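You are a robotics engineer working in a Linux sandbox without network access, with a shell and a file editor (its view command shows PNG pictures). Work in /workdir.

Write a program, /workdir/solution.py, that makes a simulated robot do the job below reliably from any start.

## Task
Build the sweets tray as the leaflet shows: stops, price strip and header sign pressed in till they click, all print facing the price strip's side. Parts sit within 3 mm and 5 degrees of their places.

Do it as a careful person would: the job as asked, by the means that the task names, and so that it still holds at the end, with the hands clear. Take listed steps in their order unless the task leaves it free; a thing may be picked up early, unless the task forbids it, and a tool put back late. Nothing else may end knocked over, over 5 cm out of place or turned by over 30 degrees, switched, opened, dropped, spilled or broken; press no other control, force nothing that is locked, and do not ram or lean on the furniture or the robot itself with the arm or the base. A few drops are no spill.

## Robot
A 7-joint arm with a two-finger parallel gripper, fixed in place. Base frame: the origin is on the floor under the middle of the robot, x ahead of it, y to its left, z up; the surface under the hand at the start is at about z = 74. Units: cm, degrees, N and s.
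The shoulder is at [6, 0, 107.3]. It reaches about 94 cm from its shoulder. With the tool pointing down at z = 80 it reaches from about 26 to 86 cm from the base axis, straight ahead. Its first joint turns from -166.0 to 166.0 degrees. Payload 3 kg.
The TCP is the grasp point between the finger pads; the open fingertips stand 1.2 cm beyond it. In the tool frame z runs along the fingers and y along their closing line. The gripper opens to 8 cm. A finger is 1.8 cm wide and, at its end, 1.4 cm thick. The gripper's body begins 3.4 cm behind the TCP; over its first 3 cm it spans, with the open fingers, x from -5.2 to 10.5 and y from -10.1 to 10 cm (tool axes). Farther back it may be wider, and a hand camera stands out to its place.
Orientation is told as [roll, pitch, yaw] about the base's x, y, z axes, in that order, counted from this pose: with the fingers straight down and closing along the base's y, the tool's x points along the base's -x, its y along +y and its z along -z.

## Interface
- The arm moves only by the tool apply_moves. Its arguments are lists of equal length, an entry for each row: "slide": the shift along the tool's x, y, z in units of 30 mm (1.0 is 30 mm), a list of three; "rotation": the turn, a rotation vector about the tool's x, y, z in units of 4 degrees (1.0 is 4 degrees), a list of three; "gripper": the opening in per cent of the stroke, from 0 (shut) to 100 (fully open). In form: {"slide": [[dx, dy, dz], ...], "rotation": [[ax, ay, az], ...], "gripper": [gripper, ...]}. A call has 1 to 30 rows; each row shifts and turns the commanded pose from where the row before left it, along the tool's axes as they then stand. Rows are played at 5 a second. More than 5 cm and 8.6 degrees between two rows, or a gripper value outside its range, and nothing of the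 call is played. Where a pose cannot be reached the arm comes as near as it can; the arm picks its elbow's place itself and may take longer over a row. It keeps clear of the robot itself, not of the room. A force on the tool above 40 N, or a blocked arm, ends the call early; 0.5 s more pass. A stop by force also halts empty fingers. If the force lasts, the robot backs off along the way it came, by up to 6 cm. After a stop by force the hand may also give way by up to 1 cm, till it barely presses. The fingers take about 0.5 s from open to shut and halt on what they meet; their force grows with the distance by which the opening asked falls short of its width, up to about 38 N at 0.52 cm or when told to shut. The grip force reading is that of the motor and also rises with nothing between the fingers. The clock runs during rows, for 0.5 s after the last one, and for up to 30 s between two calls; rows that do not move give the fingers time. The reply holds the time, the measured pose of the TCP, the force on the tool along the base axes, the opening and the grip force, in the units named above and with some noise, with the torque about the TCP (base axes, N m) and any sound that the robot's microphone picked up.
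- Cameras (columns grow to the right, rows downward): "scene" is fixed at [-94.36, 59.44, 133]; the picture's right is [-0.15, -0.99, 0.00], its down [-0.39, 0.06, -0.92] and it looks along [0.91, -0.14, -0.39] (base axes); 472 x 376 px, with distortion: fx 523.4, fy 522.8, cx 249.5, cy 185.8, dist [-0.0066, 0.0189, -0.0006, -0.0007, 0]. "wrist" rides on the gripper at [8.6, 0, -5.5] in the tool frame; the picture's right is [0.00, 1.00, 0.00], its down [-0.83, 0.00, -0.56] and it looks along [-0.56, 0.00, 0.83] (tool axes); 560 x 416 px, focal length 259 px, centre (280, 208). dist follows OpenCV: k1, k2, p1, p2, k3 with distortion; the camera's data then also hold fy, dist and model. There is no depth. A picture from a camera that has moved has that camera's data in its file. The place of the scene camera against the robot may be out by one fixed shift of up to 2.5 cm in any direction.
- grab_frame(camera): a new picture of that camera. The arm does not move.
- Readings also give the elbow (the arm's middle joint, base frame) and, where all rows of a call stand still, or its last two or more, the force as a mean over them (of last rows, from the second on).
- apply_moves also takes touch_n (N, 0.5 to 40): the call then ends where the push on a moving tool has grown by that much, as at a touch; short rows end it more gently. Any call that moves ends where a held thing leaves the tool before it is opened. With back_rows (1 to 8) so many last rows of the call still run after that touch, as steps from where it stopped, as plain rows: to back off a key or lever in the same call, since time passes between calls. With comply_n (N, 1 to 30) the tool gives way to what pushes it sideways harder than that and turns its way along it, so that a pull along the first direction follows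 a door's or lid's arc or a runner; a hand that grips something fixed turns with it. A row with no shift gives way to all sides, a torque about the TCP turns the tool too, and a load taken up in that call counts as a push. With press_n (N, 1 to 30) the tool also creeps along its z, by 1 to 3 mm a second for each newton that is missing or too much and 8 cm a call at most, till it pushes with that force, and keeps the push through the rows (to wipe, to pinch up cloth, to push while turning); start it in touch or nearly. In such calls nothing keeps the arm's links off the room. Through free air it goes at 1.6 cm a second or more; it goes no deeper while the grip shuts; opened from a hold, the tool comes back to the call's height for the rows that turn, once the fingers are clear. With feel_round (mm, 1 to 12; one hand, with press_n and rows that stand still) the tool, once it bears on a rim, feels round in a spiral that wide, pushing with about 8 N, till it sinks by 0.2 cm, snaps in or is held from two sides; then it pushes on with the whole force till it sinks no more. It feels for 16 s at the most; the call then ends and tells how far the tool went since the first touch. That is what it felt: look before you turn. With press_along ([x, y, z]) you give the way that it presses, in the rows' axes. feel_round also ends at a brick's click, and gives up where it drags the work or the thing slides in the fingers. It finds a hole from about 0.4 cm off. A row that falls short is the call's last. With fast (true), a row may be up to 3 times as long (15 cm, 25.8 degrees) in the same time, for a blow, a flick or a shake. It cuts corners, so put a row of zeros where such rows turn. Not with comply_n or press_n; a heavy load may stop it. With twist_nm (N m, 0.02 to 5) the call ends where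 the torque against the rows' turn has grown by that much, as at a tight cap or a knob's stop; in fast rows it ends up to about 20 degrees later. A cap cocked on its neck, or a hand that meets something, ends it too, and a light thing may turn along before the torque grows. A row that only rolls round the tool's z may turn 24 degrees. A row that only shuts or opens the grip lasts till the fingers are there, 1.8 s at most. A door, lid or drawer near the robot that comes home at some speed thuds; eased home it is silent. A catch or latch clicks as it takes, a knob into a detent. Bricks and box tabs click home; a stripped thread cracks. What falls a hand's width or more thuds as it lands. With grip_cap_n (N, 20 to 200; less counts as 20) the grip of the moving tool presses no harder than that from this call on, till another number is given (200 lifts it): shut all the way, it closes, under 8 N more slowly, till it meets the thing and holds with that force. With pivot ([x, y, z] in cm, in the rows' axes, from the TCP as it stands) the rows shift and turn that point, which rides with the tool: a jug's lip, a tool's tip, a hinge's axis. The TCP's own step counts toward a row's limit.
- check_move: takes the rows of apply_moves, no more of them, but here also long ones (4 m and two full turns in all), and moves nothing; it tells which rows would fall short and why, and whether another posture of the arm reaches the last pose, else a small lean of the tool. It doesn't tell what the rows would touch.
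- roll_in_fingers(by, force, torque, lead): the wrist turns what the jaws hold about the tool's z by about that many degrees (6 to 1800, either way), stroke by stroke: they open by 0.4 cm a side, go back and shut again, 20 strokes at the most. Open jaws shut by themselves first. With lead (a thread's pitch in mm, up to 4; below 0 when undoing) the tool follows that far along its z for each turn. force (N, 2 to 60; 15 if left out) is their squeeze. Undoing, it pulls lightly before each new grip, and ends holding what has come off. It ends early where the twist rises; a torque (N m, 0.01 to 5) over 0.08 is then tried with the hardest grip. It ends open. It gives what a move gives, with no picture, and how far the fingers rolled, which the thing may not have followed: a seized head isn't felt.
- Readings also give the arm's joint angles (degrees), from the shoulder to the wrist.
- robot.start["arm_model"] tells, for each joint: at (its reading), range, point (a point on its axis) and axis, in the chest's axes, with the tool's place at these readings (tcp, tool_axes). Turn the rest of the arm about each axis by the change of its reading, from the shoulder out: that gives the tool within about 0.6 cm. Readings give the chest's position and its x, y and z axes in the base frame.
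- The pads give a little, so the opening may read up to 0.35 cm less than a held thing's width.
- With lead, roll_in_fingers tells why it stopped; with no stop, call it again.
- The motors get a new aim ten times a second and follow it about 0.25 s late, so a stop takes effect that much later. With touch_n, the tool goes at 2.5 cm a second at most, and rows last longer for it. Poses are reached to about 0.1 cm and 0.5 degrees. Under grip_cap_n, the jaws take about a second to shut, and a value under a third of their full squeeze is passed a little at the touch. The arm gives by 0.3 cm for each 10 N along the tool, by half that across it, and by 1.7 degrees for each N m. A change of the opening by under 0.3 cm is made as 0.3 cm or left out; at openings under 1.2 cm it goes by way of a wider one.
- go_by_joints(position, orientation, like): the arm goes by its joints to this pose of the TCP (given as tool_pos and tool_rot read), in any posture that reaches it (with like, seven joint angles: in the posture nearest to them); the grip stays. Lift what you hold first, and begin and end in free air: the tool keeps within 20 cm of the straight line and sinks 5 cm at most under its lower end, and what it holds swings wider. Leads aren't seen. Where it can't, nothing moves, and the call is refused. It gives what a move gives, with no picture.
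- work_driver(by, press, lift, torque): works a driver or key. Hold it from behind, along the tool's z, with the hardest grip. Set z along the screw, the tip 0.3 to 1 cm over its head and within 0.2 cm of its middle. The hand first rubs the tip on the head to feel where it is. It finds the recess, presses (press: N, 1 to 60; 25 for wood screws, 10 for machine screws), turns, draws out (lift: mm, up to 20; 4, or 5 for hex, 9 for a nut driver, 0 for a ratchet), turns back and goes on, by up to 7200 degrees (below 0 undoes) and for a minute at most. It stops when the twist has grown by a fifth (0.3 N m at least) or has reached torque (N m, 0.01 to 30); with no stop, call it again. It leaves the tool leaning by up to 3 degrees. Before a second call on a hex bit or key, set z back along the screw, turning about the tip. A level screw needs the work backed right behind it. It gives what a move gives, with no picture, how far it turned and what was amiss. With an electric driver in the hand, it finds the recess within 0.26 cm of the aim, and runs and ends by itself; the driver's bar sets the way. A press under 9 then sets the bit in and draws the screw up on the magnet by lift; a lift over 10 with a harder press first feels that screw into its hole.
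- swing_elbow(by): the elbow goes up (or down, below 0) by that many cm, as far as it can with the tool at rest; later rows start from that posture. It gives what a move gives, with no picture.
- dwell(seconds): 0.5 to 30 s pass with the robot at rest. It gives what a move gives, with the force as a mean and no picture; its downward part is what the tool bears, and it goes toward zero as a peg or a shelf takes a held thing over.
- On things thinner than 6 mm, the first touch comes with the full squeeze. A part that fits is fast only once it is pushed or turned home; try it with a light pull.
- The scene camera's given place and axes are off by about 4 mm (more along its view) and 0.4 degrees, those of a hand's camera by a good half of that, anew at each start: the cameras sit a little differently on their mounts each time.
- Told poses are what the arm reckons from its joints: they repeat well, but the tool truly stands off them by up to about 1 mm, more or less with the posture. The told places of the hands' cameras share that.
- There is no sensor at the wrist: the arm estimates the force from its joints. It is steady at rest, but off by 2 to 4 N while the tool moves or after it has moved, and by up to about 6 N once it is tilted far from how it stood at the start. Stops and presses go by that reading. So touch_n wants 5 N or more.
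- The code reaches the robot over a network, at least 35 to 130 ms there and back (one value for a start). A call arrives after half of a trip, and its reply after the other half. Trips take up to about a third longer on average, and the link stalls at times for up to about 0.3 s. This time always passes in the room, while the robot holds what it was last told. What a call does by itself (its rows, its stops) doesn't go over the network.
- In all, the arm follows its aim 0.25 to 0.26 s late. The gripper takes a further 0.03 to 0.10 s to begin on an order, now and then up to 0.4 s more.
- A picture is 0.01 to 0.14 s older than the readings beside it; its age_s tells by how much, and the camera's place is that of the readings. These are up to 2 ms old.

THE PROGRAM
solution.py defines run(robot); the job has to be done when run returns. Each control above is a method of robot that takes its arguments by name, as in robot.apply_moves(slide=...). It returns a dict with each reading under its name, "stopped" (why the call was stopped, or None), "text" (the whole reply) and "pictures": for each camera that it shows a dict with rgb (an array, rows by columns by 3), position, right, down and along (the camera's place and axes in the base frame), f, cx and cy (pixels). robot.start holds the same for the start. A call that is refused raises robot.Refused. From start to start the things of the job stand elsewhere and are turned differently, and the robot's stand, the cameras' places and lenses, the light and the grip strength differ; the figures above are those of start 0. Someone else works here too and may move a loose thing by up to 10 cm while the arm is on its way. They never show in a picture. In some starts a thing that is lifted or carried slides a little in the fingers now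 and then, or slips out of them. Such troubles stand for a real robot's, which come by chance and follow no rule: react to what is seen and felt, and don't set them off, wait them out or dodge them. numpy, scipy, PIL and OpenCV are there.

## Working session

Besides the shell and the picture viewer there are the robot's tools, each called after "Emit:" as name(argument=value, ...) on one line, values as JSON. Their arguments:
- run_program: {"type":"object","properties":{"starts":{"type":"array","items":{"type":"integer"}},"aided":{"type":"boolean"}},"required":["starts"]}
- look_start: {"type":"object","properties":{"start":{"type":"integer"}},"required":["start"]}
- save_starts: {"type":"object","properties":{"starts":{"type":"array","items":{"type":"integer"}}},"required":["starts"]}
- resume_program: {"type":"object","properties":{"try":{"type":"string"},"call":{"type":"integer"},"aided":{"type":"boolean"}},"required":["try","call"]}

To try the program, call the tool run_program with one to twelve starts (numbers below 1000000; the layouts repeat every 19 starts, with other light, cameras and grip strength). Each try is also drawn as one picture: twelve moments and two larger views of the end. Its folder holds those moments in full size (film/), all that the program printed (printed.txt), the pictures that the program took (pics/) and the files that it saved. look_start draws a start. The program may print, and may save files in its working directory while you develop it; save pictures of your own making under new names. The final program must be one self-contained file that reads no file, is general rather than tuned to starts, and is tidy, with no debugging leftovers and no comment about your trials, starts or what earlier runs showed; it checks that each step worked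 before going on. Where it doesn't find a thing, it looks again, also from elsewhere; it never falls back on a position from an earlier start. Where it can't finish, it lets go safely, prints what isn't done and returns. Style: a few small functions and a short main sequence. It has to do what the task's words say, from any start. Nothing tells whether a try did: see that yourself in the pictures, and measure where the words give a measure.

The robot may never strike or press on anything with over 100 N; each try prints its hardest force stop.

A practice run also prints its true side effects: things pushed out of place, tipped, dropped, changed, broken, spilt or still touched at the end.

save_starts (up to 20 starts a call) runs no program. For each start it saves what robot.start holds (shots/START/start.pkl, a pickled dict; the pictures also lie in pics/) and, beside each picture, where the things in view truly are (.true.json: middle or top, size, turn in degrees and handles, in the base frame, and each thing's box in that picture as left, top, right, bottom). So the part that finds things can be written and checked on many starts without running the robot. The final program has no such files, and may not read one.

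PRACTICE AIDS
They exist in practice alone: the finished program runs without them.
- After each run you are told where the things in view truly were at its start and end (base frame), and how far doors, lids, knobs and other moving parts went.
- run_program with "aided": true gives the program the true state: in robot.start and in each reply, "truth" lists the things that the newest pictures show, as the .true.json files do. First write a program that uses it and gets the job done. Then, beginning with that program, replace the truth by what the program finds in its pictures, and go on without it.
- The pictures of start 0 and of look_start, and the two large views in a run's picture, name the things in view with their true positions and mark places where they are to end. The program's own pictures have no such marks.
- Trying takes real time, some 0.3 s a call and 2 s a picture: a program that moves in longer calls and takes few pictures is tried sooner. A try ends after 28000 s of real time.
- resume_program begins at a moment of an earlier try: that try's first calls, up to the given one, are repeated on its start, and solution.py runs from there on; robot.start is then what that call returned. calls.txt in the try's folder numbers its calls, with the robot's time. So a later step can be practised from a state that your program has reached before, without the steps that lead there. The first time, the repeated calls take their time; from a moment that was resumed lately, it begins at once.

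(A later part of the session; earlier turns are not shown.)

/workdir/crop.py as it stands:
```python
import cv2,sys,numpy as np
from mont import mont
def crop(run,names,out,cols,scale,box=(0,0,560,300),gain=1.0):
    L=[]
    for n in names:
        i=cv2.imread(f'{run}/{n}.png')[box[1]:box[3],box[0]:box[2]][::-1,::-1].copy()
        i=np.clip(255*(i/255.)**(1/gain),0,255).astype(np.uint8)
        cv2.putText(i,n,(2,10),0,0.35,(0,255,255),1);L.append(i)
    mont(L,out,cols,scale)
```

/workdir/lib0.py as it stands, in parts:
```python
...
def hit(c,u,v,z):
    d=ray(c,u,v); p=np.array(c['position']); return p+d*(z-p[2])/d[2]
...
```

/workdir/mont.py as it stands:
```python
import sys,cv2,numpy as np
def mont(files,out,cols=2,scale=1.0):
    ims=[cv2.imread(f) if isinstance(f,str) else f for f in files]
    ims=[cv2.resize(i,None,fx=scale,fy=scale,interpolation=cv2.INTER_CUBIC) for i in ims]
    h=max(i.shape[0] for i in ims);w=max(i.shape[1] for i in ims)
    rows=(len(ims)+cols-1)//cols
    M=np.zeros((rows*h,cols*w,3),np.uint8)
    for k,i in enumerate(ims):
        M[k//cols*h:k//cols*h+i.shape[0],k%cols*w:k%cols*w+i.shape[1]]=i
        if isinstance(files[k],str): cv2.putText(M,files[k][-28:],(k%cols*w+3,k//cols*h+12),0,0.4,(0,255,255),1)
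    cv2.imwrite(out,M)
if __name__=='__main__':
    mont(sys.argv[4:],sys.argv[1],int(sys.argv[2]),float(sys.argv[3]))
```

View /workdir/v/a.png

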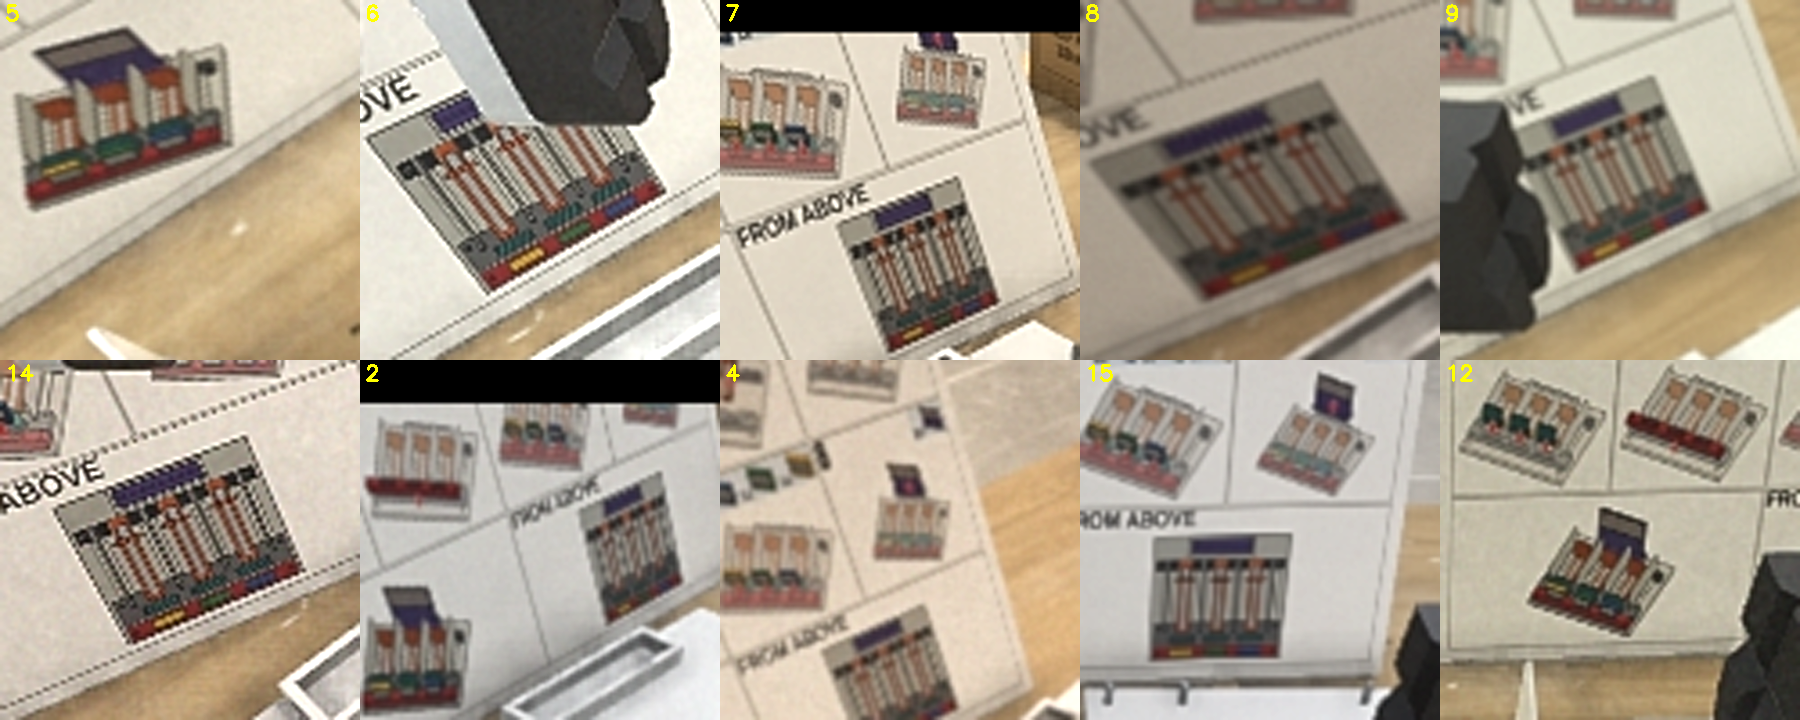

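View /workdir/v/b.png

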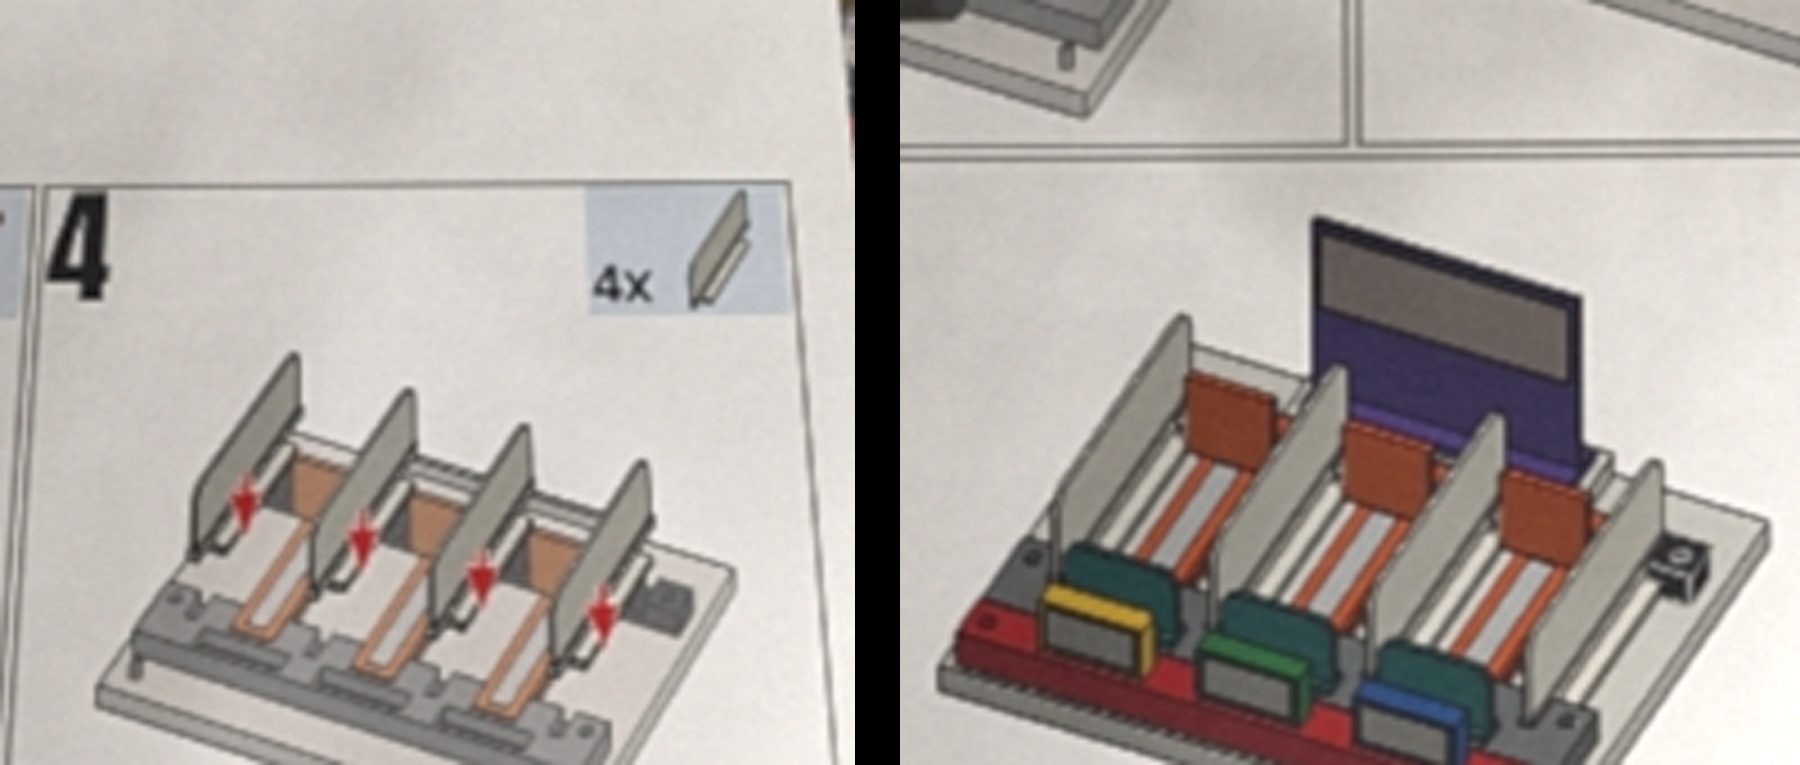

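View /workdir/v/c.png

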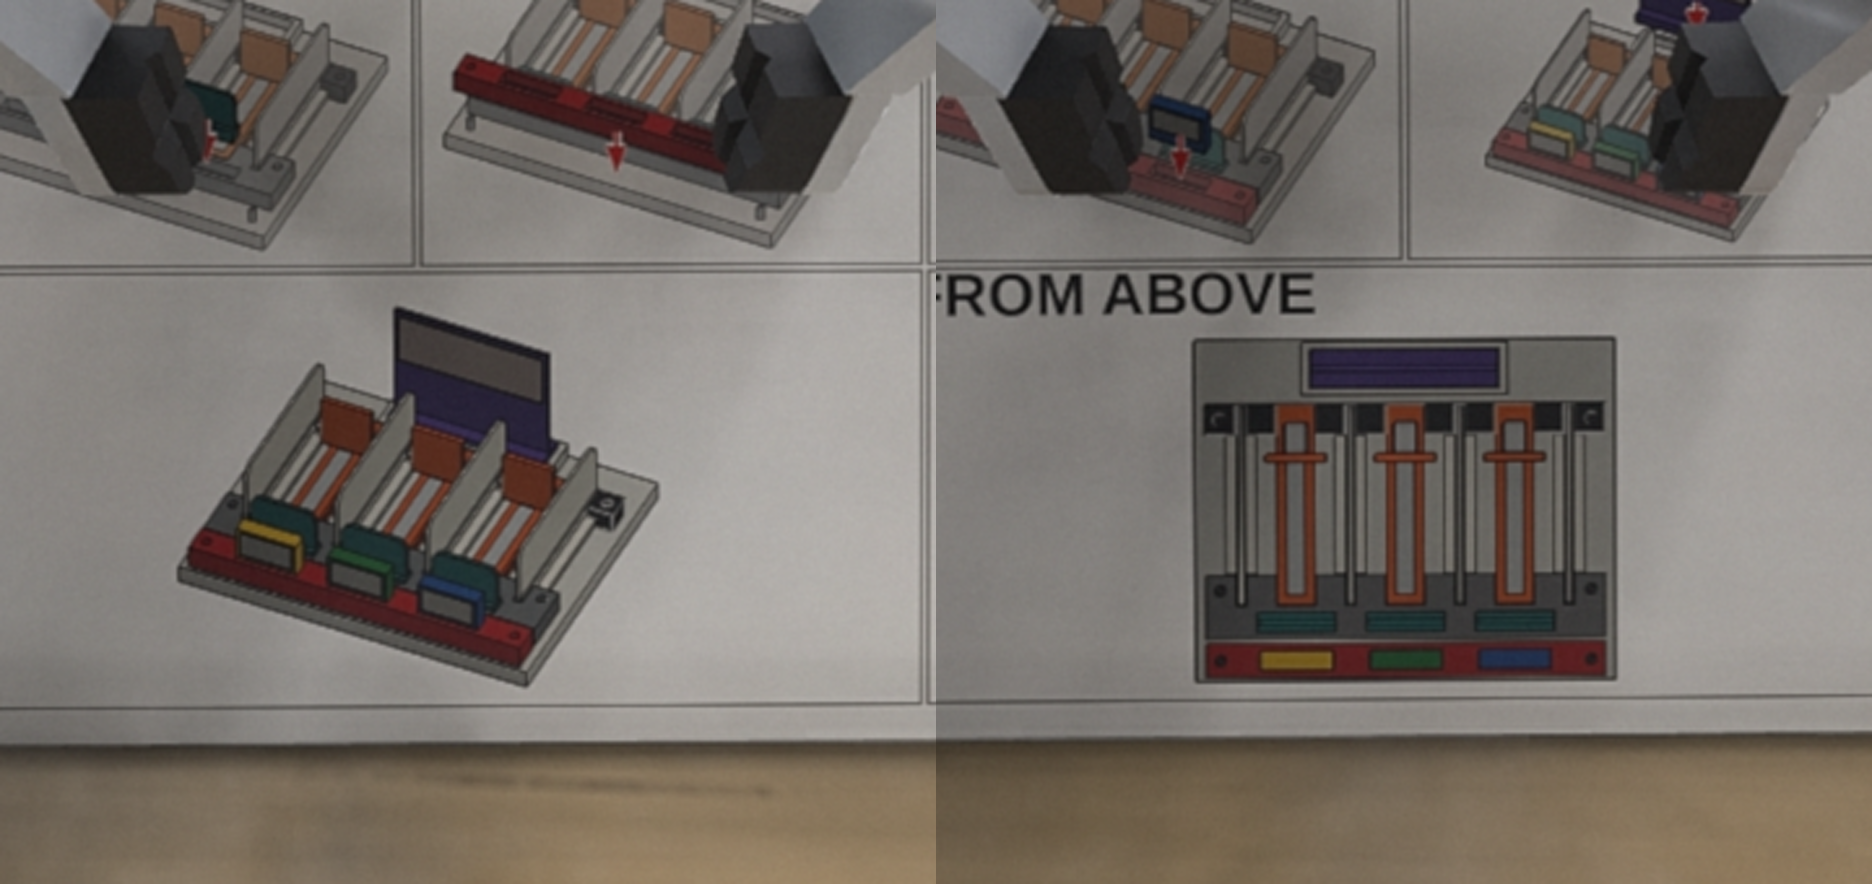

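```bash
cd /workdir; rm v/*.png; python3 -c "
from crop import *
r='runs/006_start18'
crop(r,['div_side','div_e1','div_top','div2_side'],'v/a.png',2,2.0,(80,60,480,290),1.0)
crop(r,['stop_top','stop_a','stop_c','tag_f','head_b','head_c'],'v/b.png',3,1.8,(140,60,420,290),1.2)
crop(r,['leaf1','head_a'],'v/c.png',2,2.4,(110,0,450,270),1.4)
" && ls v
```

```text
a.png
b.png
c.png
```

View /workdir/v/a.png

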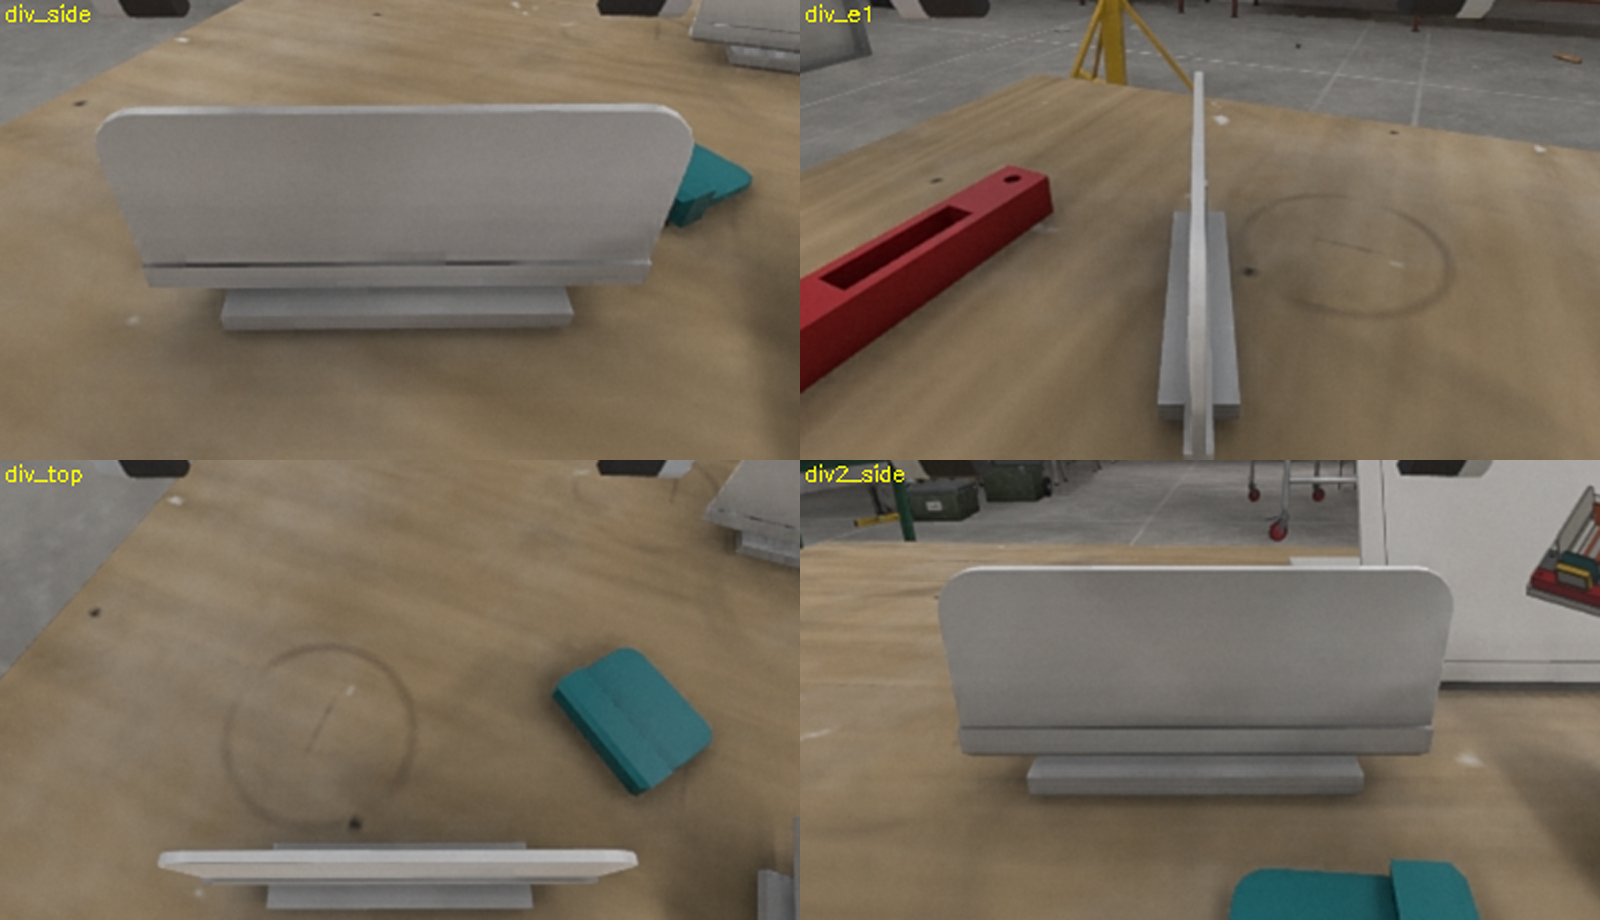

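View /workdir/v/b.png

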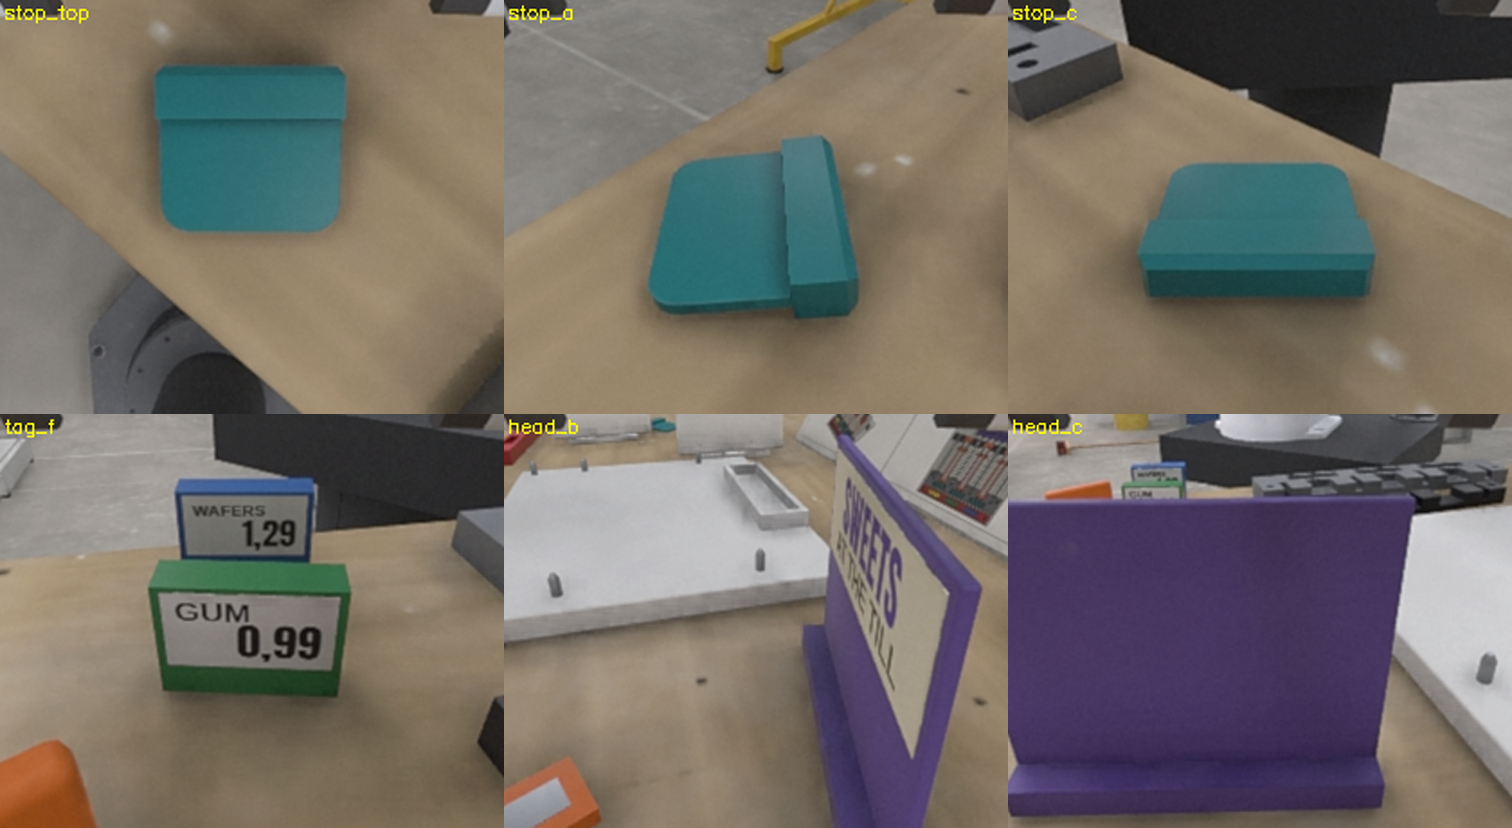

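View /workdir/v/c.png

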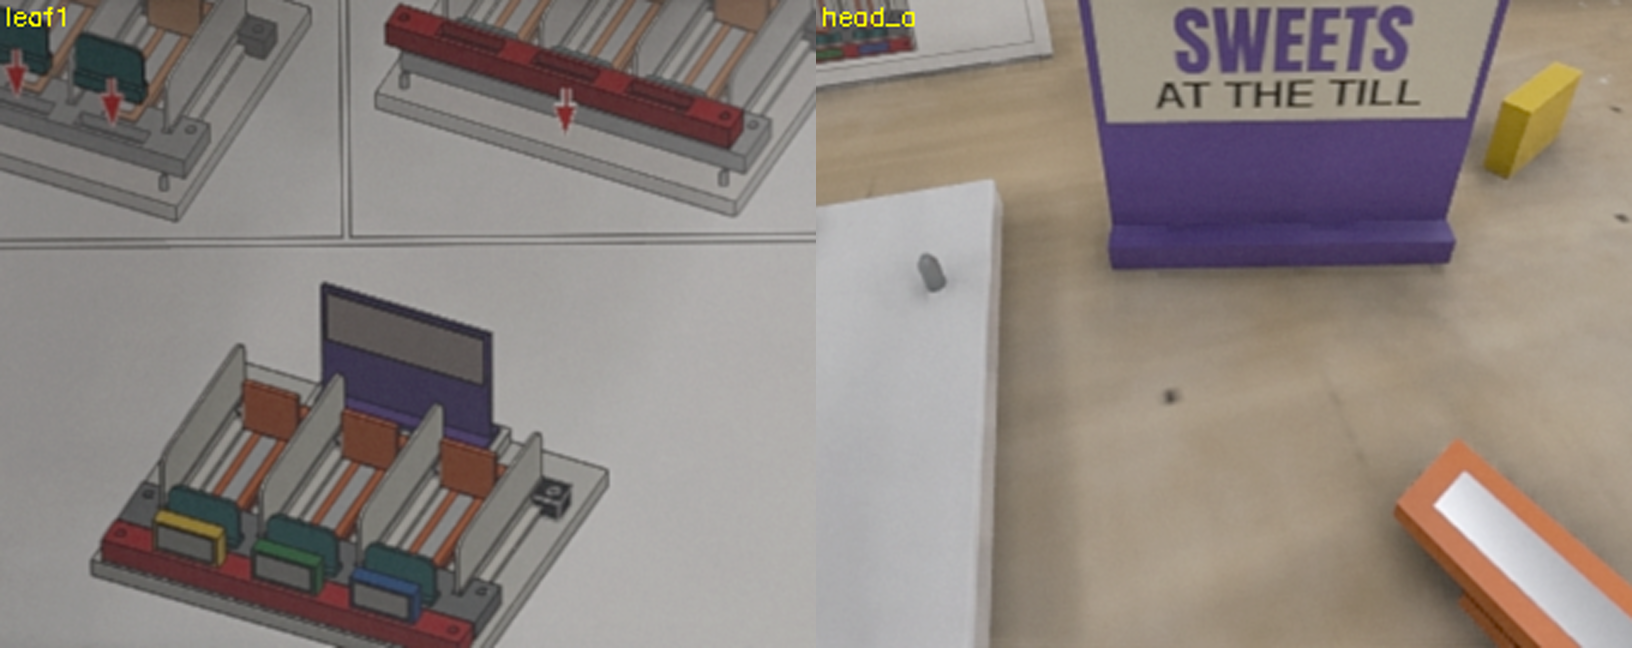

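```bash
cd /workdir; cat > geo0.py <<'E'
import numpy as np, cv2, pickle, glob
from scipy.spatial import ConvexHull
from scipy.spatial.transform import Rotation as Rot
def box(x0,x1,y0,y1,z0,z1): return np.array([[x,y,z] for x in(x0,x1) for y in(y0,y1) for z in(z0,z1)],float)
def cbox(w,d,z0,z1,x=0,y=0): return box(x-w/2,x+w/2,y-d/2,y+d/2,z0,z1)
def foot(w,d,z0,z1,c,h): return np.r_[cbox(w,d,z0+h,z1),cbox(w-2*c,d-2*c,z0,z0)[::2]]
def ring(r,n=12): a=(np.arange(n)+.5)*2*np.pi/n; return r*np.c_[np.cos(a),np.sin(a)]
def plate(w,t,z0,z1,r,r2=None):
    r2=r if r2 is None else r2
    a=np.linspace(0,np.pi/2,5)
    pts=[(w/2,z0),(-w/2,z0)]+[(w/2-r+r*np.cos(b),z1-r+r*np.sin(b)) for b in a]+[(-w/2+r2-r2*np.cos(b),z1-r2+r2*np.sin(b)) for b in a]
    return np.array([[x,y,z] for x,z in pts for y in(-t/2,t/2)])
def rbox(w,d,z0,z1,r,x=0,y=0):
    V=[]
    for sx in(-1,1):
     for sy in(-1,1):
      for sz in(-1,1):
        c=np.array([x+sx*(w/2-r),y+sy*(d/2-r),(z0+z1)/2+sz*((z1-z0)/2-r)]);s=np.array([sx,sy,sz])
        for k in np.eye(3): V.append(c+r*s*k)
    return np.array(V)
def loop(P,n): return [(P[i],P[(i+1)%len(P)],n) for i in range(len(P))]
def hole(x,y,z,r): return loop(np.c_[ring(r)+[x,y],np.full(12,z)],(0,0,1))
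def comb(D,y0,y1):
    p=D['pitch'];a=D['nw']/2;b=D['nn']/2;L=12.8
    xs=[-L,-1.5*p-b,-1.5*p+b,-p-a,-p+a,-.5*p-b,-.5*p+b,-a,a,.5*p-b,.5*p+b,p-a,p+a,1.5*p-b,1.5*p+b,L]
    return [box(-L,L,y0,y1,0,D['floor'])]+[box(xs[i],xs[i+1],y0,y1,D['floor'],D['rail_h']) for i in range(0,16,2)]
def slotted(y0,y1,yc,w,d,fl,h,p):
    xs=[-12.8,-p-w/2,-p+w/2,-w/2,w/2,p-w/2,p+w/2,12.8]
    return [box(-12.8,12.8,y0,yc-d/2,0,h),box(-12.8,12.8,yc+d/2,y1,0,h),box(-12.8,12.8,yc-d/2,yc+d/2,0,fl)]+[box(xs[i],xs[i+1],yc-d/2,yc+d/2,fl,h) for i in range(0,8,2)]
D0=dict(base_h=1.5,base_r=.1,pin_x=11.9,pin_y0=-9.7,pin_y1=-5.2,pin_y2=5.8,pin_r=.3,pin_s=1.25,pin_h=1.6,pin_t=.1,sock_w=12.1,sock_d=2.5,sock_y=9.1,sock_t=.45,sock_h=1.2,
 pitch=7.,nw=2.5,nn=.7,floor=.8,rail_h=1.6,hole_r=.35,hole_x=11.9,narrow_w=2.,wide_w=4.1,wide_n=2.,wide_hy=1.05,ss_y=-.95,ss_w=5.1,ss_d=1.3,
 strip_w=2.2,strip_h=1.8,ts_w=4.7,ts_d=1.3,
 pu_w=2.4,pu_z0=.8,pu_z1=1.6,pu_kl=8.7,pu_kw=2.2,pu_py=3.,pu_pt=.6,pu_pz=1.6,pu_r=.15,pu_cy=4.3,pu_cz=2.6,pu_cr=1.,pu_cw=1.5,pu_bw=1.25,pu_b0=-5.9,pu_c=.1,
 dv_fl=8.7,dv_fh=.45,dv_z0=.8,dv_z1=1.6,dv_t=.6,dv_p=.35,dv_r=.9,dv_r2=.9,dv_c=.1,dv_l=12.8,dv_h=6.2,dv_fw=2.,
 st_h=1.25,st_t=.4,st_r=.8,st_c=.15,st_ch=.2,st_w=5.,st_pw=5.,st_H=4.6,
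 tg_c=.15,tg_ch=.2,tg_lw=4.2,tg_l0=1.1,tg_l1=3.4,tg_w=4.6,tg_d=1.2,tg_h=3.6,
 hd_w=12.,hd_d=2.4,hd_f=1.2,hd_t=.5,hd_h=10.5,hd_lw=11.2,hd_l0=6.,hd_l1=10.,hd_c=.15,hd_pw=12.)
def models(D):
    g=type('G',(),D);M={}
    h=g.base_h;w,d,t=g.sock_w/2,g.sock_d/2,g.sock_t;y=g.sock_y;top=h+g.sock_h
    pins=[np.concatenate([np.c_[ring(r)+[s*g.pin_x,py],np.full(12,z)] for r,z in((g.pin_r,h),(g.pin_r,h+g.pin_s),(g.pin_t,h+g.pin_h))]) for s in(-1,1) for py in(g.pin_y0,g.pin_y1,g.pin_y2)]
    M['base']=([rbox(27,22,0,h,g.base_r),box(-w-t,w+t,y-d-t,y-d,h,top),box(-w-t,w+t,y+d,y+d+t,h,top),box(-w-t,-w,y-d,y+d,h,top),box(w,w+t,y-d,y+d,h,top)]+pins,[])
    M['narrow']=(comb(D,-g.narrow_w/2,g.narrow_w/2),hole(g.hole_x,0,g.rail_h,g.hole_r)+hole(-g.hole_x,0,g.rail_h,g.hole_r))
    e=g.wide_w/2
    M['wide']=(comb(D,e-g.wide_n,e)+slotted(-e,e-g.wide_n,g.ss_y,g.ss_w,g.ss_d,.4,g.rail_h,g.pitch),hole(g.hole_x,g.wide_hy,g.rail_h,g.hole_r)+hole(-g.hole_x,g.wide_hy,g.rail_h,g.hole_r))
    M['strip']=(slotted(-g.strip_w/2,g.strip_w/2,0,g.ts_w,g.ts_d,.6,g.strip_h,g.pitch),hole(g.hole_x,0,g.strip_h,g.hole_r)+hole(-g.hole_x,0,g.strip_h,g.hole_r))
    coil=np.array([[s*g.pu_cw/2,g.pu_cy+a,g.pu_cz+b] for a,b in ring(g.pu_cr,16) for s in(-1,1)])
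    b=g.pu_bw/2;z=g.pu_z1
    M['pusher']=([foot(g.pu_w,12.8,g.pu_z0,z,g.pu_c,.15),cbox(g.pu_kw,g.pu_kl,0,g.pu_z0),rbox(4,g.pu_pt,g.pu_pz,5.8,g.pu_r,0,g.pu_py),coil],loop(np.array([[b,2.6,z],[b,g.pu_b0,z],[-b,g.pu_b0,z],[-b,2.6,z]]),(0,0,1))[:3])
    M['divider']=([cbox(g.dv_fw,g.dv_fl,0,g.dv_fh),cbox(g.dv_t,g.dv_fl,g.dv_fh,g.dv_z0),foot(g.dv_t,g.dv_l,g.dv_z0,g.dv_z1,g.dv_c,.15),plate(g.dv_l,g.dv_p,g.dv_z1,g.dv_h,g.dv_r,g.dv_r2)[:,[1,0,2]]],[])
    M['stop']=([foot(g.st_w,1.2,0,g.st_h,g.st_c,g.st_ch),plate(g.st_pw,g.st_t,g.st_h,g.st_H,g.st_r)],[])
    lab=lambda w,y,a,b: loop(np.array([[-w/2,y,a],[w/2,y,a],[w/2,y,b],[-w/2,y,b]]),(0,-1,0))
    M['tag']=([foot(g.tg_w,g.tg_d,0,g.tg_h,g.tg_c,g.tg_ch)],lab(g.tg_lw,-g.tg_d/2,g.tg_l0,g.tg_l1))
    M['header']=([foot(g.hd_w,g.hd_d,0,g.hd_f,g.hd_c,.2),cbox(g.hd_pw,g.hd_t,g.hd_f,g.hd_h)],lab(g.hd_lw,-g.hd_t/2,g.hd_l0,g.hd_l1))
    return M
def hull(V):
    E=ConvexHull(V).equations; E=E[np.unique(np.round(E,5)+0.0,axis=0,return_index=True)[1]]
    on=np.abs(V@E[:,:3].T+E[:,3])<1e-6; ed=[]
    for i in range(len(E)):
        for j in range(i):
            k=np.flatnonzero(on[:,i]&on[:,j])
            if len(k)>=2:
                s=V[k]@np.cross(E[i,:3],E[j,:3]); a,b=k[s.argmin()],k[s.argmax()]
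                if np.linalg.norm(V[a]-V[b])>0.05: ed.append((a,b,i,j))
    return E,ed
class Shape:
    def __init__(s,pieces,marks,step=.3):
        s.planes=[];off=0;S=[]
        for V in pieces:
            E,ed=hull(V);s.planes.append(E)
            S+=[(off+a,off+b,E[i,:3],E[j,:3]) for a,b,i,j in ed]; off+=len(V)
        for k,(a,b,n) in enumerate(marks): S.append((off+2*k,off+2*k+1,np.array(n,float),np.array(n,float)))
        V=s.verts(pieces,marks); A=[];B=[];F=[];N1=[];N2=[]
        for a,b,n1,n2 in S:
            n=max(1,int(np.linalg.norm(V[a]-V[b])/step))
            for f in (np.arange(n)+.5)/n: A.append(a);B.append(b);F.append(f);N1.append(n1);N2.append(n2)
        A,B,F,N1,N2=map(np.array,(A,B,F,N1,N2));P=V[A]+(V[B]-V[A])*F[:,None];c=(N1*N2).sum(1)[:,None]
        keep=np.ones(len(P),bool)
        for q in (P+.02*N1-.03*(N2-c*N1),P+.02*N2-.03*(N1-c*N2),P+.02*(N1+N2)):
            for E in s.planes: keep&=~((q@E[:,:3].T+E[:,3]).max(1)<1e-6)
        s.A,s.B,s.F,s.n1,s.n2=[x[keep] for x in(A,B,F,N1,N2)];s.set(V); c=c[keep,0]; s.sharp=(c<.3)|(c>.9999); s.V=V
    def verts(s,pieces,marks): return np.concatenate(pieces+[np.array([a,b]) for a,b,n in marks])
    def pts(s,V): return V[s.A]+(V[s.B]-V[s.A])*s.F[:,None]
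    def set(s,V): s.p=s.pts(V);t=V[s.B]-V[s.A];s.t=t/np.linalg.norm(t,axis=1)[:,None]
def T(R=np.eye(3),p=(0,0,0)): M=np.eye(4);M[:3,:3]=R;M[:3,3]=p;return M
def Rz(a): return Rot.from_euler('z',a,degrees=True).as_matrix()
def ap(M,P): return P@M[:3,:3].T+M[:3,3]
def ex(v): return T(Rot.from_rotvec(v[3:]).as_matrix(),v[:3])
def blocked(shape,M,c,P):
    I=np.linalg.inv(M);c=ap(I,c);d=ap(I,P)-c;out=np.zeros(len(P),bool)
    for E in shape.planes:
        a=E[:,:3]@c+E[:,3];b=d@E[:,:3].T
        with np.errstate(all='ignore'): t=-a/b
        out|=np.where(b<0,t,0).max(1)<np.minimum(np.where(b>0,t,1).min(1),1)
    return out
def proj(v,C,P):
    q=(P-C[:3,3])@C[:3,:3]; return q[:,:2]/np.maximum(q[:,2:],.1)*v['f']+[v['cx']-.5,v['cy']-.5],q[:,2]
def visible(v,C,sh,M,others):
    c=C[:3,3];cl=ap(np.linalg.inv(M),c);w=cl-sh.p;w/=np.linalg.norm(w,axis=1)[:,None];f1=(w*sh.n1).sum(1);f2=(w*sh.n2).sum(1)
    ok=((f1>0)!=(f2>0))|(sh.sharp&(f1>0)&(f2>0))
    P=ap(M,sh.p);uv,z=proj(v,C,P);ok&=(z>3)&(uv[:,0]>6)&(uv[:,0]<553)&(uv[:,1]>6)&(uv[:,1]<409)
    i=np.flatnonzero(ok);Q=ap(M,sh.p[i]+.02*(sh.n1[i]+sh.n2[i]))
    if len(i)==0: return i
    b=np.zeros(len(i),bool)
    for s2,M2 in others: b|=blocked(s2,M2,c,Q)
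    return i[~b]
def normals(v,C,P,Tn):
    uv=proj(v,C,P)[0];t=proj(v,C,P+.01*Tn)[0]-uv;t/=np.linalg.norm(t,axis=1)[:,None]+1e-12;return uv,t,np.c_[-t[:,1],t[:,0]]
def search(img,uv,t,n,R):
    s=np.arange(-R-1,R+1.01,.25);pr=0
    for k in(-1,0,1):
        X=(uv+k*t)[:,None]+s[None,:,None]*n[:,None];pr=pr+cv2.remap(img,X[...,0].astype('f'),X[...,1].astype('f'),cv2.INTER_CUBIC)/3
    g=np.linalg.norm(pr[:,4:]-pr[:,:-4],axis=2);s=s[2:-2]
    pk=(g[:,1:-1]>=g[:,2:])&(g[:,1:-1]>g[:,:-2]);sc=pk*g[:,1:-1]*np.exp(-.5*(s[1:-1]/(.6*R))**2);j=sc.argmax(1)+1;r=np.arange(len(j))
    a,b,c=g[r,j-1],g[r,j],g[r,j+1]
    return s[j]+.125*(a-c)/np.minimum(a-2*b+c,-1e-6),b*pk[r,j-1]
def load(f):
    o=pickle.load(open(f,'rb'));v=o['pictures']['wrist'];R=np.stack([v['right'],v['down'],v['along']],1);U,_,W=np.linalg.svd(R)
    v['C']=T(U@W,v['position']);v['img']=cv2.GaussianBlur(v['rgb'].astype('f'),(0,0),.6);v['name']=f.split('/')[-1][:-4];return v
E
cat > fit0.py <<'E'
from geo0 import *
import scipy.sparse as sp, sys, json, os
views=[load(f) for r in('004','006') for f in sorted(glob.glob(f'runs/{r}_start18/*.pkl')) if 'grip' not in f and 'leaf' not in f]
O=[('base',40.2,40.2,-45),('narrow',33,25.4,-41),('wide',25,23.6,-45),('divider',34,61.9,-43),('divider',28.9,74.1,48),('divider',14,60.7,-41),('divider',4.4,69.2,-112),('pusher',52.6,15.1,160),('pusher',70.3,35.6,-155),('pusher',63.5,3,12),('tag',71.6,21.3,162),('tag',43.6,10.7,122),('tag',39.2,7.4,125)]
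objs=[[k,T(Rz(a),(x,y,74))] for k,x,y,a in O]
for x,y,a in((15.4,71.2,99),(26.6,67.6,-143),(9.6,39.7,-4)):
    R=Rz(a)@Rot.from_euler('x',97,degrees=True).as_matrix(); objs.append(['stop',T(R,np.array([x,y,74.47])-R@[0,0,2.3])])
from lib0 import hit
V={v['name']:v for v in views}
def draw(v,C,objs,SH,scale=3,box=(0,0,560,416)):
    im=cv2.resize(v['rgb'][...,::-1],None,fx=scale,fy=scale,interpolation=cv2.INTER_CUBIC);oth=[(SH[k],M) for k,M in objs]
    for k,M in objs:
        i=visible(v,C,SH[k],M,oth)
        for u in proj(v,C,ap(M,SH[k].p[i]))[0]: cv2.circle(im,tuple(((u+.5)*scale*16-8).astype(int)),14,(0,255,0),-1,cv2.LINE_AA,4)
    return im[box[1]*scale:box[3]*scale,box[0]*scale:box[2]*scale]
if __name__=='__main__':
    for n,pts,z in(('strip_top',None,75.8),):
        v=V[n];r=v['rgb'].astype(int);m=(r[...,0]>2.2*r[...,1])&(r[...,0]>60);ys,xs=np.nonzero(m);P=np.array([hit(v,x+.5,y+.5,z) for x,y in zip(xs,ys)]);print(cv2.minAreaRect(P[:,:2].astype('f')))
    v=V['head_a'];a=hit(v,450-(1110-816)/2.4,270-267/2.4,74.1);b=hit(v,450-(1451-816)/2.4,270-262/2.4,74.1);print(a,b,(a+b)/2,np.linalg.norm(a-b),np.degrees(np.arctan2(*(b-a)[[1,0]])))
E
python3 fit0.py
```

```text
((4.50576114654541, 55.26611328125), (2.3233649730682373, 25.562801361083984), 42.39235305786133)
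[57.12525153 32.8849604  74.1       ] [63.50551457 22.35274615 74.1       ] [60.31538305 27.61885328 74.1       ] 12.314028318411946 -58.793125284555586
```

```bash
cd /workdir; cat > fit1.py <<'E'
from fit0 import *
objs+= [['strip',T(Rz(-47.6),(4.5,55.27,74))],['header',T(Rz(-58.8),(61.3,28.2,74))]]
D=dict(D0);mount=np.zeros(6);dv=np.zeros((len(views),6))
if os.path.exists('fit.pkl'):
    D1,objs,mount,dv=pickle.load(open('fit.pkl','rb'));D.update(D1)
D.update(json.loads(sys.argv[2]) if len(sys.argv)>2 else {})
keys=list(D)
fing=[(Shape([box(-1.2,1.2,s*3.8,s*5.8,-1.4,1.4)],[]),1) for s in(-1,1)]+[(Shape([np.r_[box(-1.4,1.4,s*4.2,s*6.2,-1,-1)[::2],box(-1.4,1.4,s*5.5,s*8.5,-3.6,-3.6)[::2]]],[]),1) for s in(-1,1)]
CT=T(np.array([[0,1,0],[-0.829,0,-0.559],[-0.559,0,0.829]]).T,(8.6,0,-5.5))
for R in json.loads(sys.argv[1]):
    MD=models(D);SH={k:Shape(*m) for k,m in MD.items()}
    dP={k:{} for k in SH}
    for j,key in enumerate(keys):
        M2=models({**D,key:D[key]+1e-3})
        for k in SH:
            V2=SH[k].verts(*M2[k])
            if np.abs(V2-SH[k].V).max()>0: dP[k][j]=(SH[k].pts(V2)-SH[k].p)/1e-3
    nk=len(keys);no=len(objs);N=nk+6*no+6+6*len(views);H=np.zeros((N,N));b=np.zeros(N);st={}
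    for vi,v in enumerate(views):
        C=v['C']@ex(mount)@ex(dv[vi]);oth=[(SH[k],M) for k,M in objs]+[(s,v['C']@np.linalg.inv(CT)) for s,_ in fing]
        for oi,(k,M) in enumerate(objs):
            if np.linalg.norm(M[:3,3]-C[:3,3])>32: continue
            sh=SH[k];i=visible(v,C,sh,M,oth)
            if len(i)<10: continue
            P=ap(M,sh.p[i]);uv,t,n=normals(v,C,P,sh.t[i]@M[:3,:3].T);d,g=search(v['img'],uv,t,n,R)
            dd=uv[:,None]-uv[None];dn=np.abs((dd*n[:,None]).sum(2));near=((np.abs((dd*t[:,None]).sum(2))<3.5)&(dn>.7)&(dn<2.5)).any(1)
            q=(P-C[:3,3])@C[:3,:3];G=v['f']/q[:,2:]*np.c_[n,-(n*q[:,:2]).sum(1)/q[:,2]];Gw=G@C[:3,:3].T
            w=np.clip(g/25,0,1)**2/(1+(d/(.25*R))**2)**2*np.where(near,.2,1)/.5**2
            Jc=-np.c_[G,np.cross(q,G)];Jo=np.c_[Gw,np.cross(P-M[:3,3],Gw)];Gl=Gw@M[:3,:3]
            J=np.c_[np.array([(Gl*dP[k][j][i]).sum(1) for j in dP[k]]).T,Jo,Jc,Jc]
            idx=np.r_[list(dP[k]),nk+6*oi+np.arange(6),nk+6*no+np.arange(6),nk+6*no+6+6*vi+np.arange(6)].astype(int)
            H[np.ix_(idx,idx)]+=J.T@(J*w[:,None]);b[idx]+=J.T@(w*d);st.setdefault(k,[]).append(np.abs(d[g>15]))
    pr=np.r_[np.full(nk,1/.1**2),np.concatenate([[1,1,1e2,1e3,1e3,1] if k=='stop' else [1,1,1e9,1e12,1e12,1] for k,M in objs]),[1/.3**2]*3+[1/.005**2]*3,np.tile([1/.02**2]*3+[1/.001**2]*3,len(views))]
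    x0=np.r_[np.zeros(nk+6*no),mount,dv.ravel()]
    x=np.linalg.solve(H+np.diag(pr),b-pr*x0)
    for j,key in enumerate(keys): D[key]+=x[j]
    for oi,o in enumerate(objs):
        e=x[nk+6*oi:][:6];o[1]=T(Rot.from_rotvec(e[3:]).as_matrix()@o[1][:3,:3],o[1][:3,3]+e[:3])
    mount+=x[nk+6*no:][:6];dv+=x[nk+6*no+6:].reshape(-1,6)
    print(R,{k:round(float(np.median(np.concatenate(s))),2) for k,s in st.items()})
pickle.dump((D,objs,mount,dv),open('fit.pkl','wb'))
print({k:round(float(v),2) for k,v in D.items()});print('mount',mount[:3].round(2),np.degrees(mount[3:]).round(2),'dv',dv[:,:3].std(0).round(3),np.degrees(dv[:,3:].std(0)).round(3))
for k,M in objs: print(k,M[:3,3].round(2),Rot.from_matrix(M[:3,:3]).as_euler('xyz',degrees=True).round(1),end='; ')
E
rm -f fit.pkl; time python3 fit1.py "[6,5,4,4,3,3,2,2,2]"
```

```text
6 {'base': 1.64, 'narrow': 1.57, 'pusher': 1.3, 'header': 1.49, 'divider': 1.24, 'stop': 0.95, 'strip': 0.81, 'wide': 1.89, 'tag': 1.15}
5 {'base': 0.66, 'narrow': 0.36, 'pusher': 0.59, 'header': 0.67, 'divider': 0.57, 'stop': 0.18, 'strip': 0.14, 'wide': 0.42, 'tag': 0.68}
4 {'base': 0.36, 'narrow': 0.19, 'pusher': 0.3, 'header': 0.44, 'divider': 0.38, 'stop': 0.13, 'strip': 0.13, 'wide': 0.16, 'tag': 0.56}
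4 {'base': 0.26, 'narrow': 0.17, 'pusher': 0.23, 'header': 0.4, 'divider': 0.31, 'stop': 0.12, 'strip': 0.13, 'wide': 0.15, 'tag': 0.31}
3 {'base': 0.22, 'narrow': 0.16, 'pusher': 0.21, 'header': 0.31, 'divider': 0.25, 'stop': 0.11, 'strip': 0.12, 'wide': 0.15, 'tag': 0.22}
3 {'base': 0.2, 'narrow': 0.16, 'pusher': 0.21, 'header': 0.31, 'divider': 0.22, 'stop': 0.11, 'strip': 0.12, 'wide': 0.15, 'tag': 0.19}
2 {'base': 0.18, 'narrow': 0.16, 'pusher': 0.19, 'header': 0.29, 'divider': 0.2, 'stop': 0.1, 'strip': 0.12, 'wide': 0.14, 'tag': 0.18}
2 {'base': 0.17, 'narrow': 0.16, 'pusher': 0.19, 'header': 0.24, 'divider': 0.19, 'stop': 0.1, 'strip': 0.12, 'wide': 0.14, 'tag': 0.17}
2 {'base': 0.15, 'narrow': 0.16, 'pusher': 0.19, 'header': 0.23, 'divider': 0.19, 'stop': 0.11, 'strip': 0.12, 'wide': 0.14, 'tag': 0.17}
{'base_h': 2.0, 'base_r': 0.39, 'pin_x': 11.9, 'pin_y0': -9.61, 'pin_y1': -5.1, 'pin_y2': 5.9, 'pin_r': 0.29, 'pin_s': 0.74, 'pin_h': 1.24, 'pin_t': 0.05, 'sock_w': 12.2, 'sock_d': 2.51, 'sock_y': 9.11, 'sock_t': 0.45, 'sock_h': 0.94, 'pitch': 7.01, 'nw': 2.51, 'nn': 0.7, 'floor': 0.69, 'rail_h': 1.55, 'hole_r': 0.35, 'hole_x': 11.91, 'narrow_w': 1.98, 'wide_w': 4.08, 'wide_n': 2.0, 'wide_hy': 1.05, 'ss_y': -1.0, 'ss_w': 5.11, 'ss_d': 1.31, 'strip_w': 2.19, 'strip_h': 1.75, 'ts_w': 4.68, 'ts_d': 1.28, 'pu_w': 2.42, 'pu_z0': 0.88, 'pu_z1': 1.67, 'pu_kl': 8.87, 'pu_kw': 2.08, 'pu_py': 2.99, 'pu_pt': 0.56, 'pu_pz': 1.63, 'pu_r': 0.17, 'pu_cy': 4.36, 'pu_cz': 2.65, 'pu_cr': 0.92, 'pu_cw': 1.58, 'pu_bw': 1.24, 'pu_b0': -5.82, 'pu_c': 0.1, 'dv_fl': 8.84, 'dv_fh': 0.22, 'dv_z0': 0.9, 'dv_z1': 1.76, 'dv_t': 0.62, 'dv_p': 0.29, 'dv_r': 1.17, 'dv_r2': 1.04, 'dv_c': 0.06, 'dv_l': 12.81, 'dv_h': 6.14, 'dv_fw': 2.04, 'st_h': 1.39, 'st_t': 0.33, 'st_r': 0.76, 'st_c': 0.21, 'st_ch':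 0.25, 'st_w': 4.99, 'st_pw': 4.97, 'st_H': 4.58, 'tg_c': 0.21, 'tg_ch': 0.23, 'tg_lw': 4.14, 'tg_l0': 0.94, 'tg_l1': 3.45, 'tg_w': 4.58, 'tg_d': 1.2, 'tg_h': 3.58, 'hd_w': 11.94, 'hd_d': 2.47, 'hd_f': 1.36, 'hd_t': -0.0, 'hd_h': 10.46, 'hd_lw': 11.41, 'hd_l0': 5.66, 'hd_l1': 9.99, 'hd_c': 0.19, 'hd_pw': 12.04}
mount [-0.15 -0.08  0.07] [-0.12  0.15  0.16] dv [0.016 0.024 0.024] [0.042 0.037 0.031]
base [40.13 40.11 74.  ] [ -0.  -0. -45.]; narrow [32.92 25.32 74.  ] [  0.   -0.  -40.7]; wide [24.91 23.54 74.  ] [  0.    0.  -44.8]; divider [33.96 61.86 74.  ] [  0.    0.  -42.9]; divider [28.85 74.14 74.  ] [ 0.   0.  48.1]; divider [13.96 60.63 74.  ] [ -0.   0. -41.]; divider [ 4.35 69.16 74.  ] [   0.     0.  -111.6]; pusher [52.57 15.05 74.  ] [ -0.    0.  159.8]; pusher [70.19 35.51 74.  ] [  -0.     0.  -154.6]; pusher [63.42  2.91 74.  ] [-0.   0.  12.4]; tag [71.53 21.24 74.  ] [  0.   -0.  162.1]; tag [43.52 10.67 74.  ] [  0.    0.  122.1]; tag [39.12  7.36 74.  ] [  0.   -0.  124.8]; stop [13.09 70.79 74.72] [97.3  0.  99.5]; stop [27.95 65.74 74.74] [ 9.730e+01  1.000e-01 -1.432e+02]; stop [ 9.74 41.92 74.73] [97.   0.1 -4.3]; strip [ 4.58 55.29 74.  ] [ -0.   -0.  -47.8]; header [61.15 28.06 74.  ] [  0.    0.  -58.7]; 
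real	0m10.148s
user	0m10.124s
sys	0m0.228s
```

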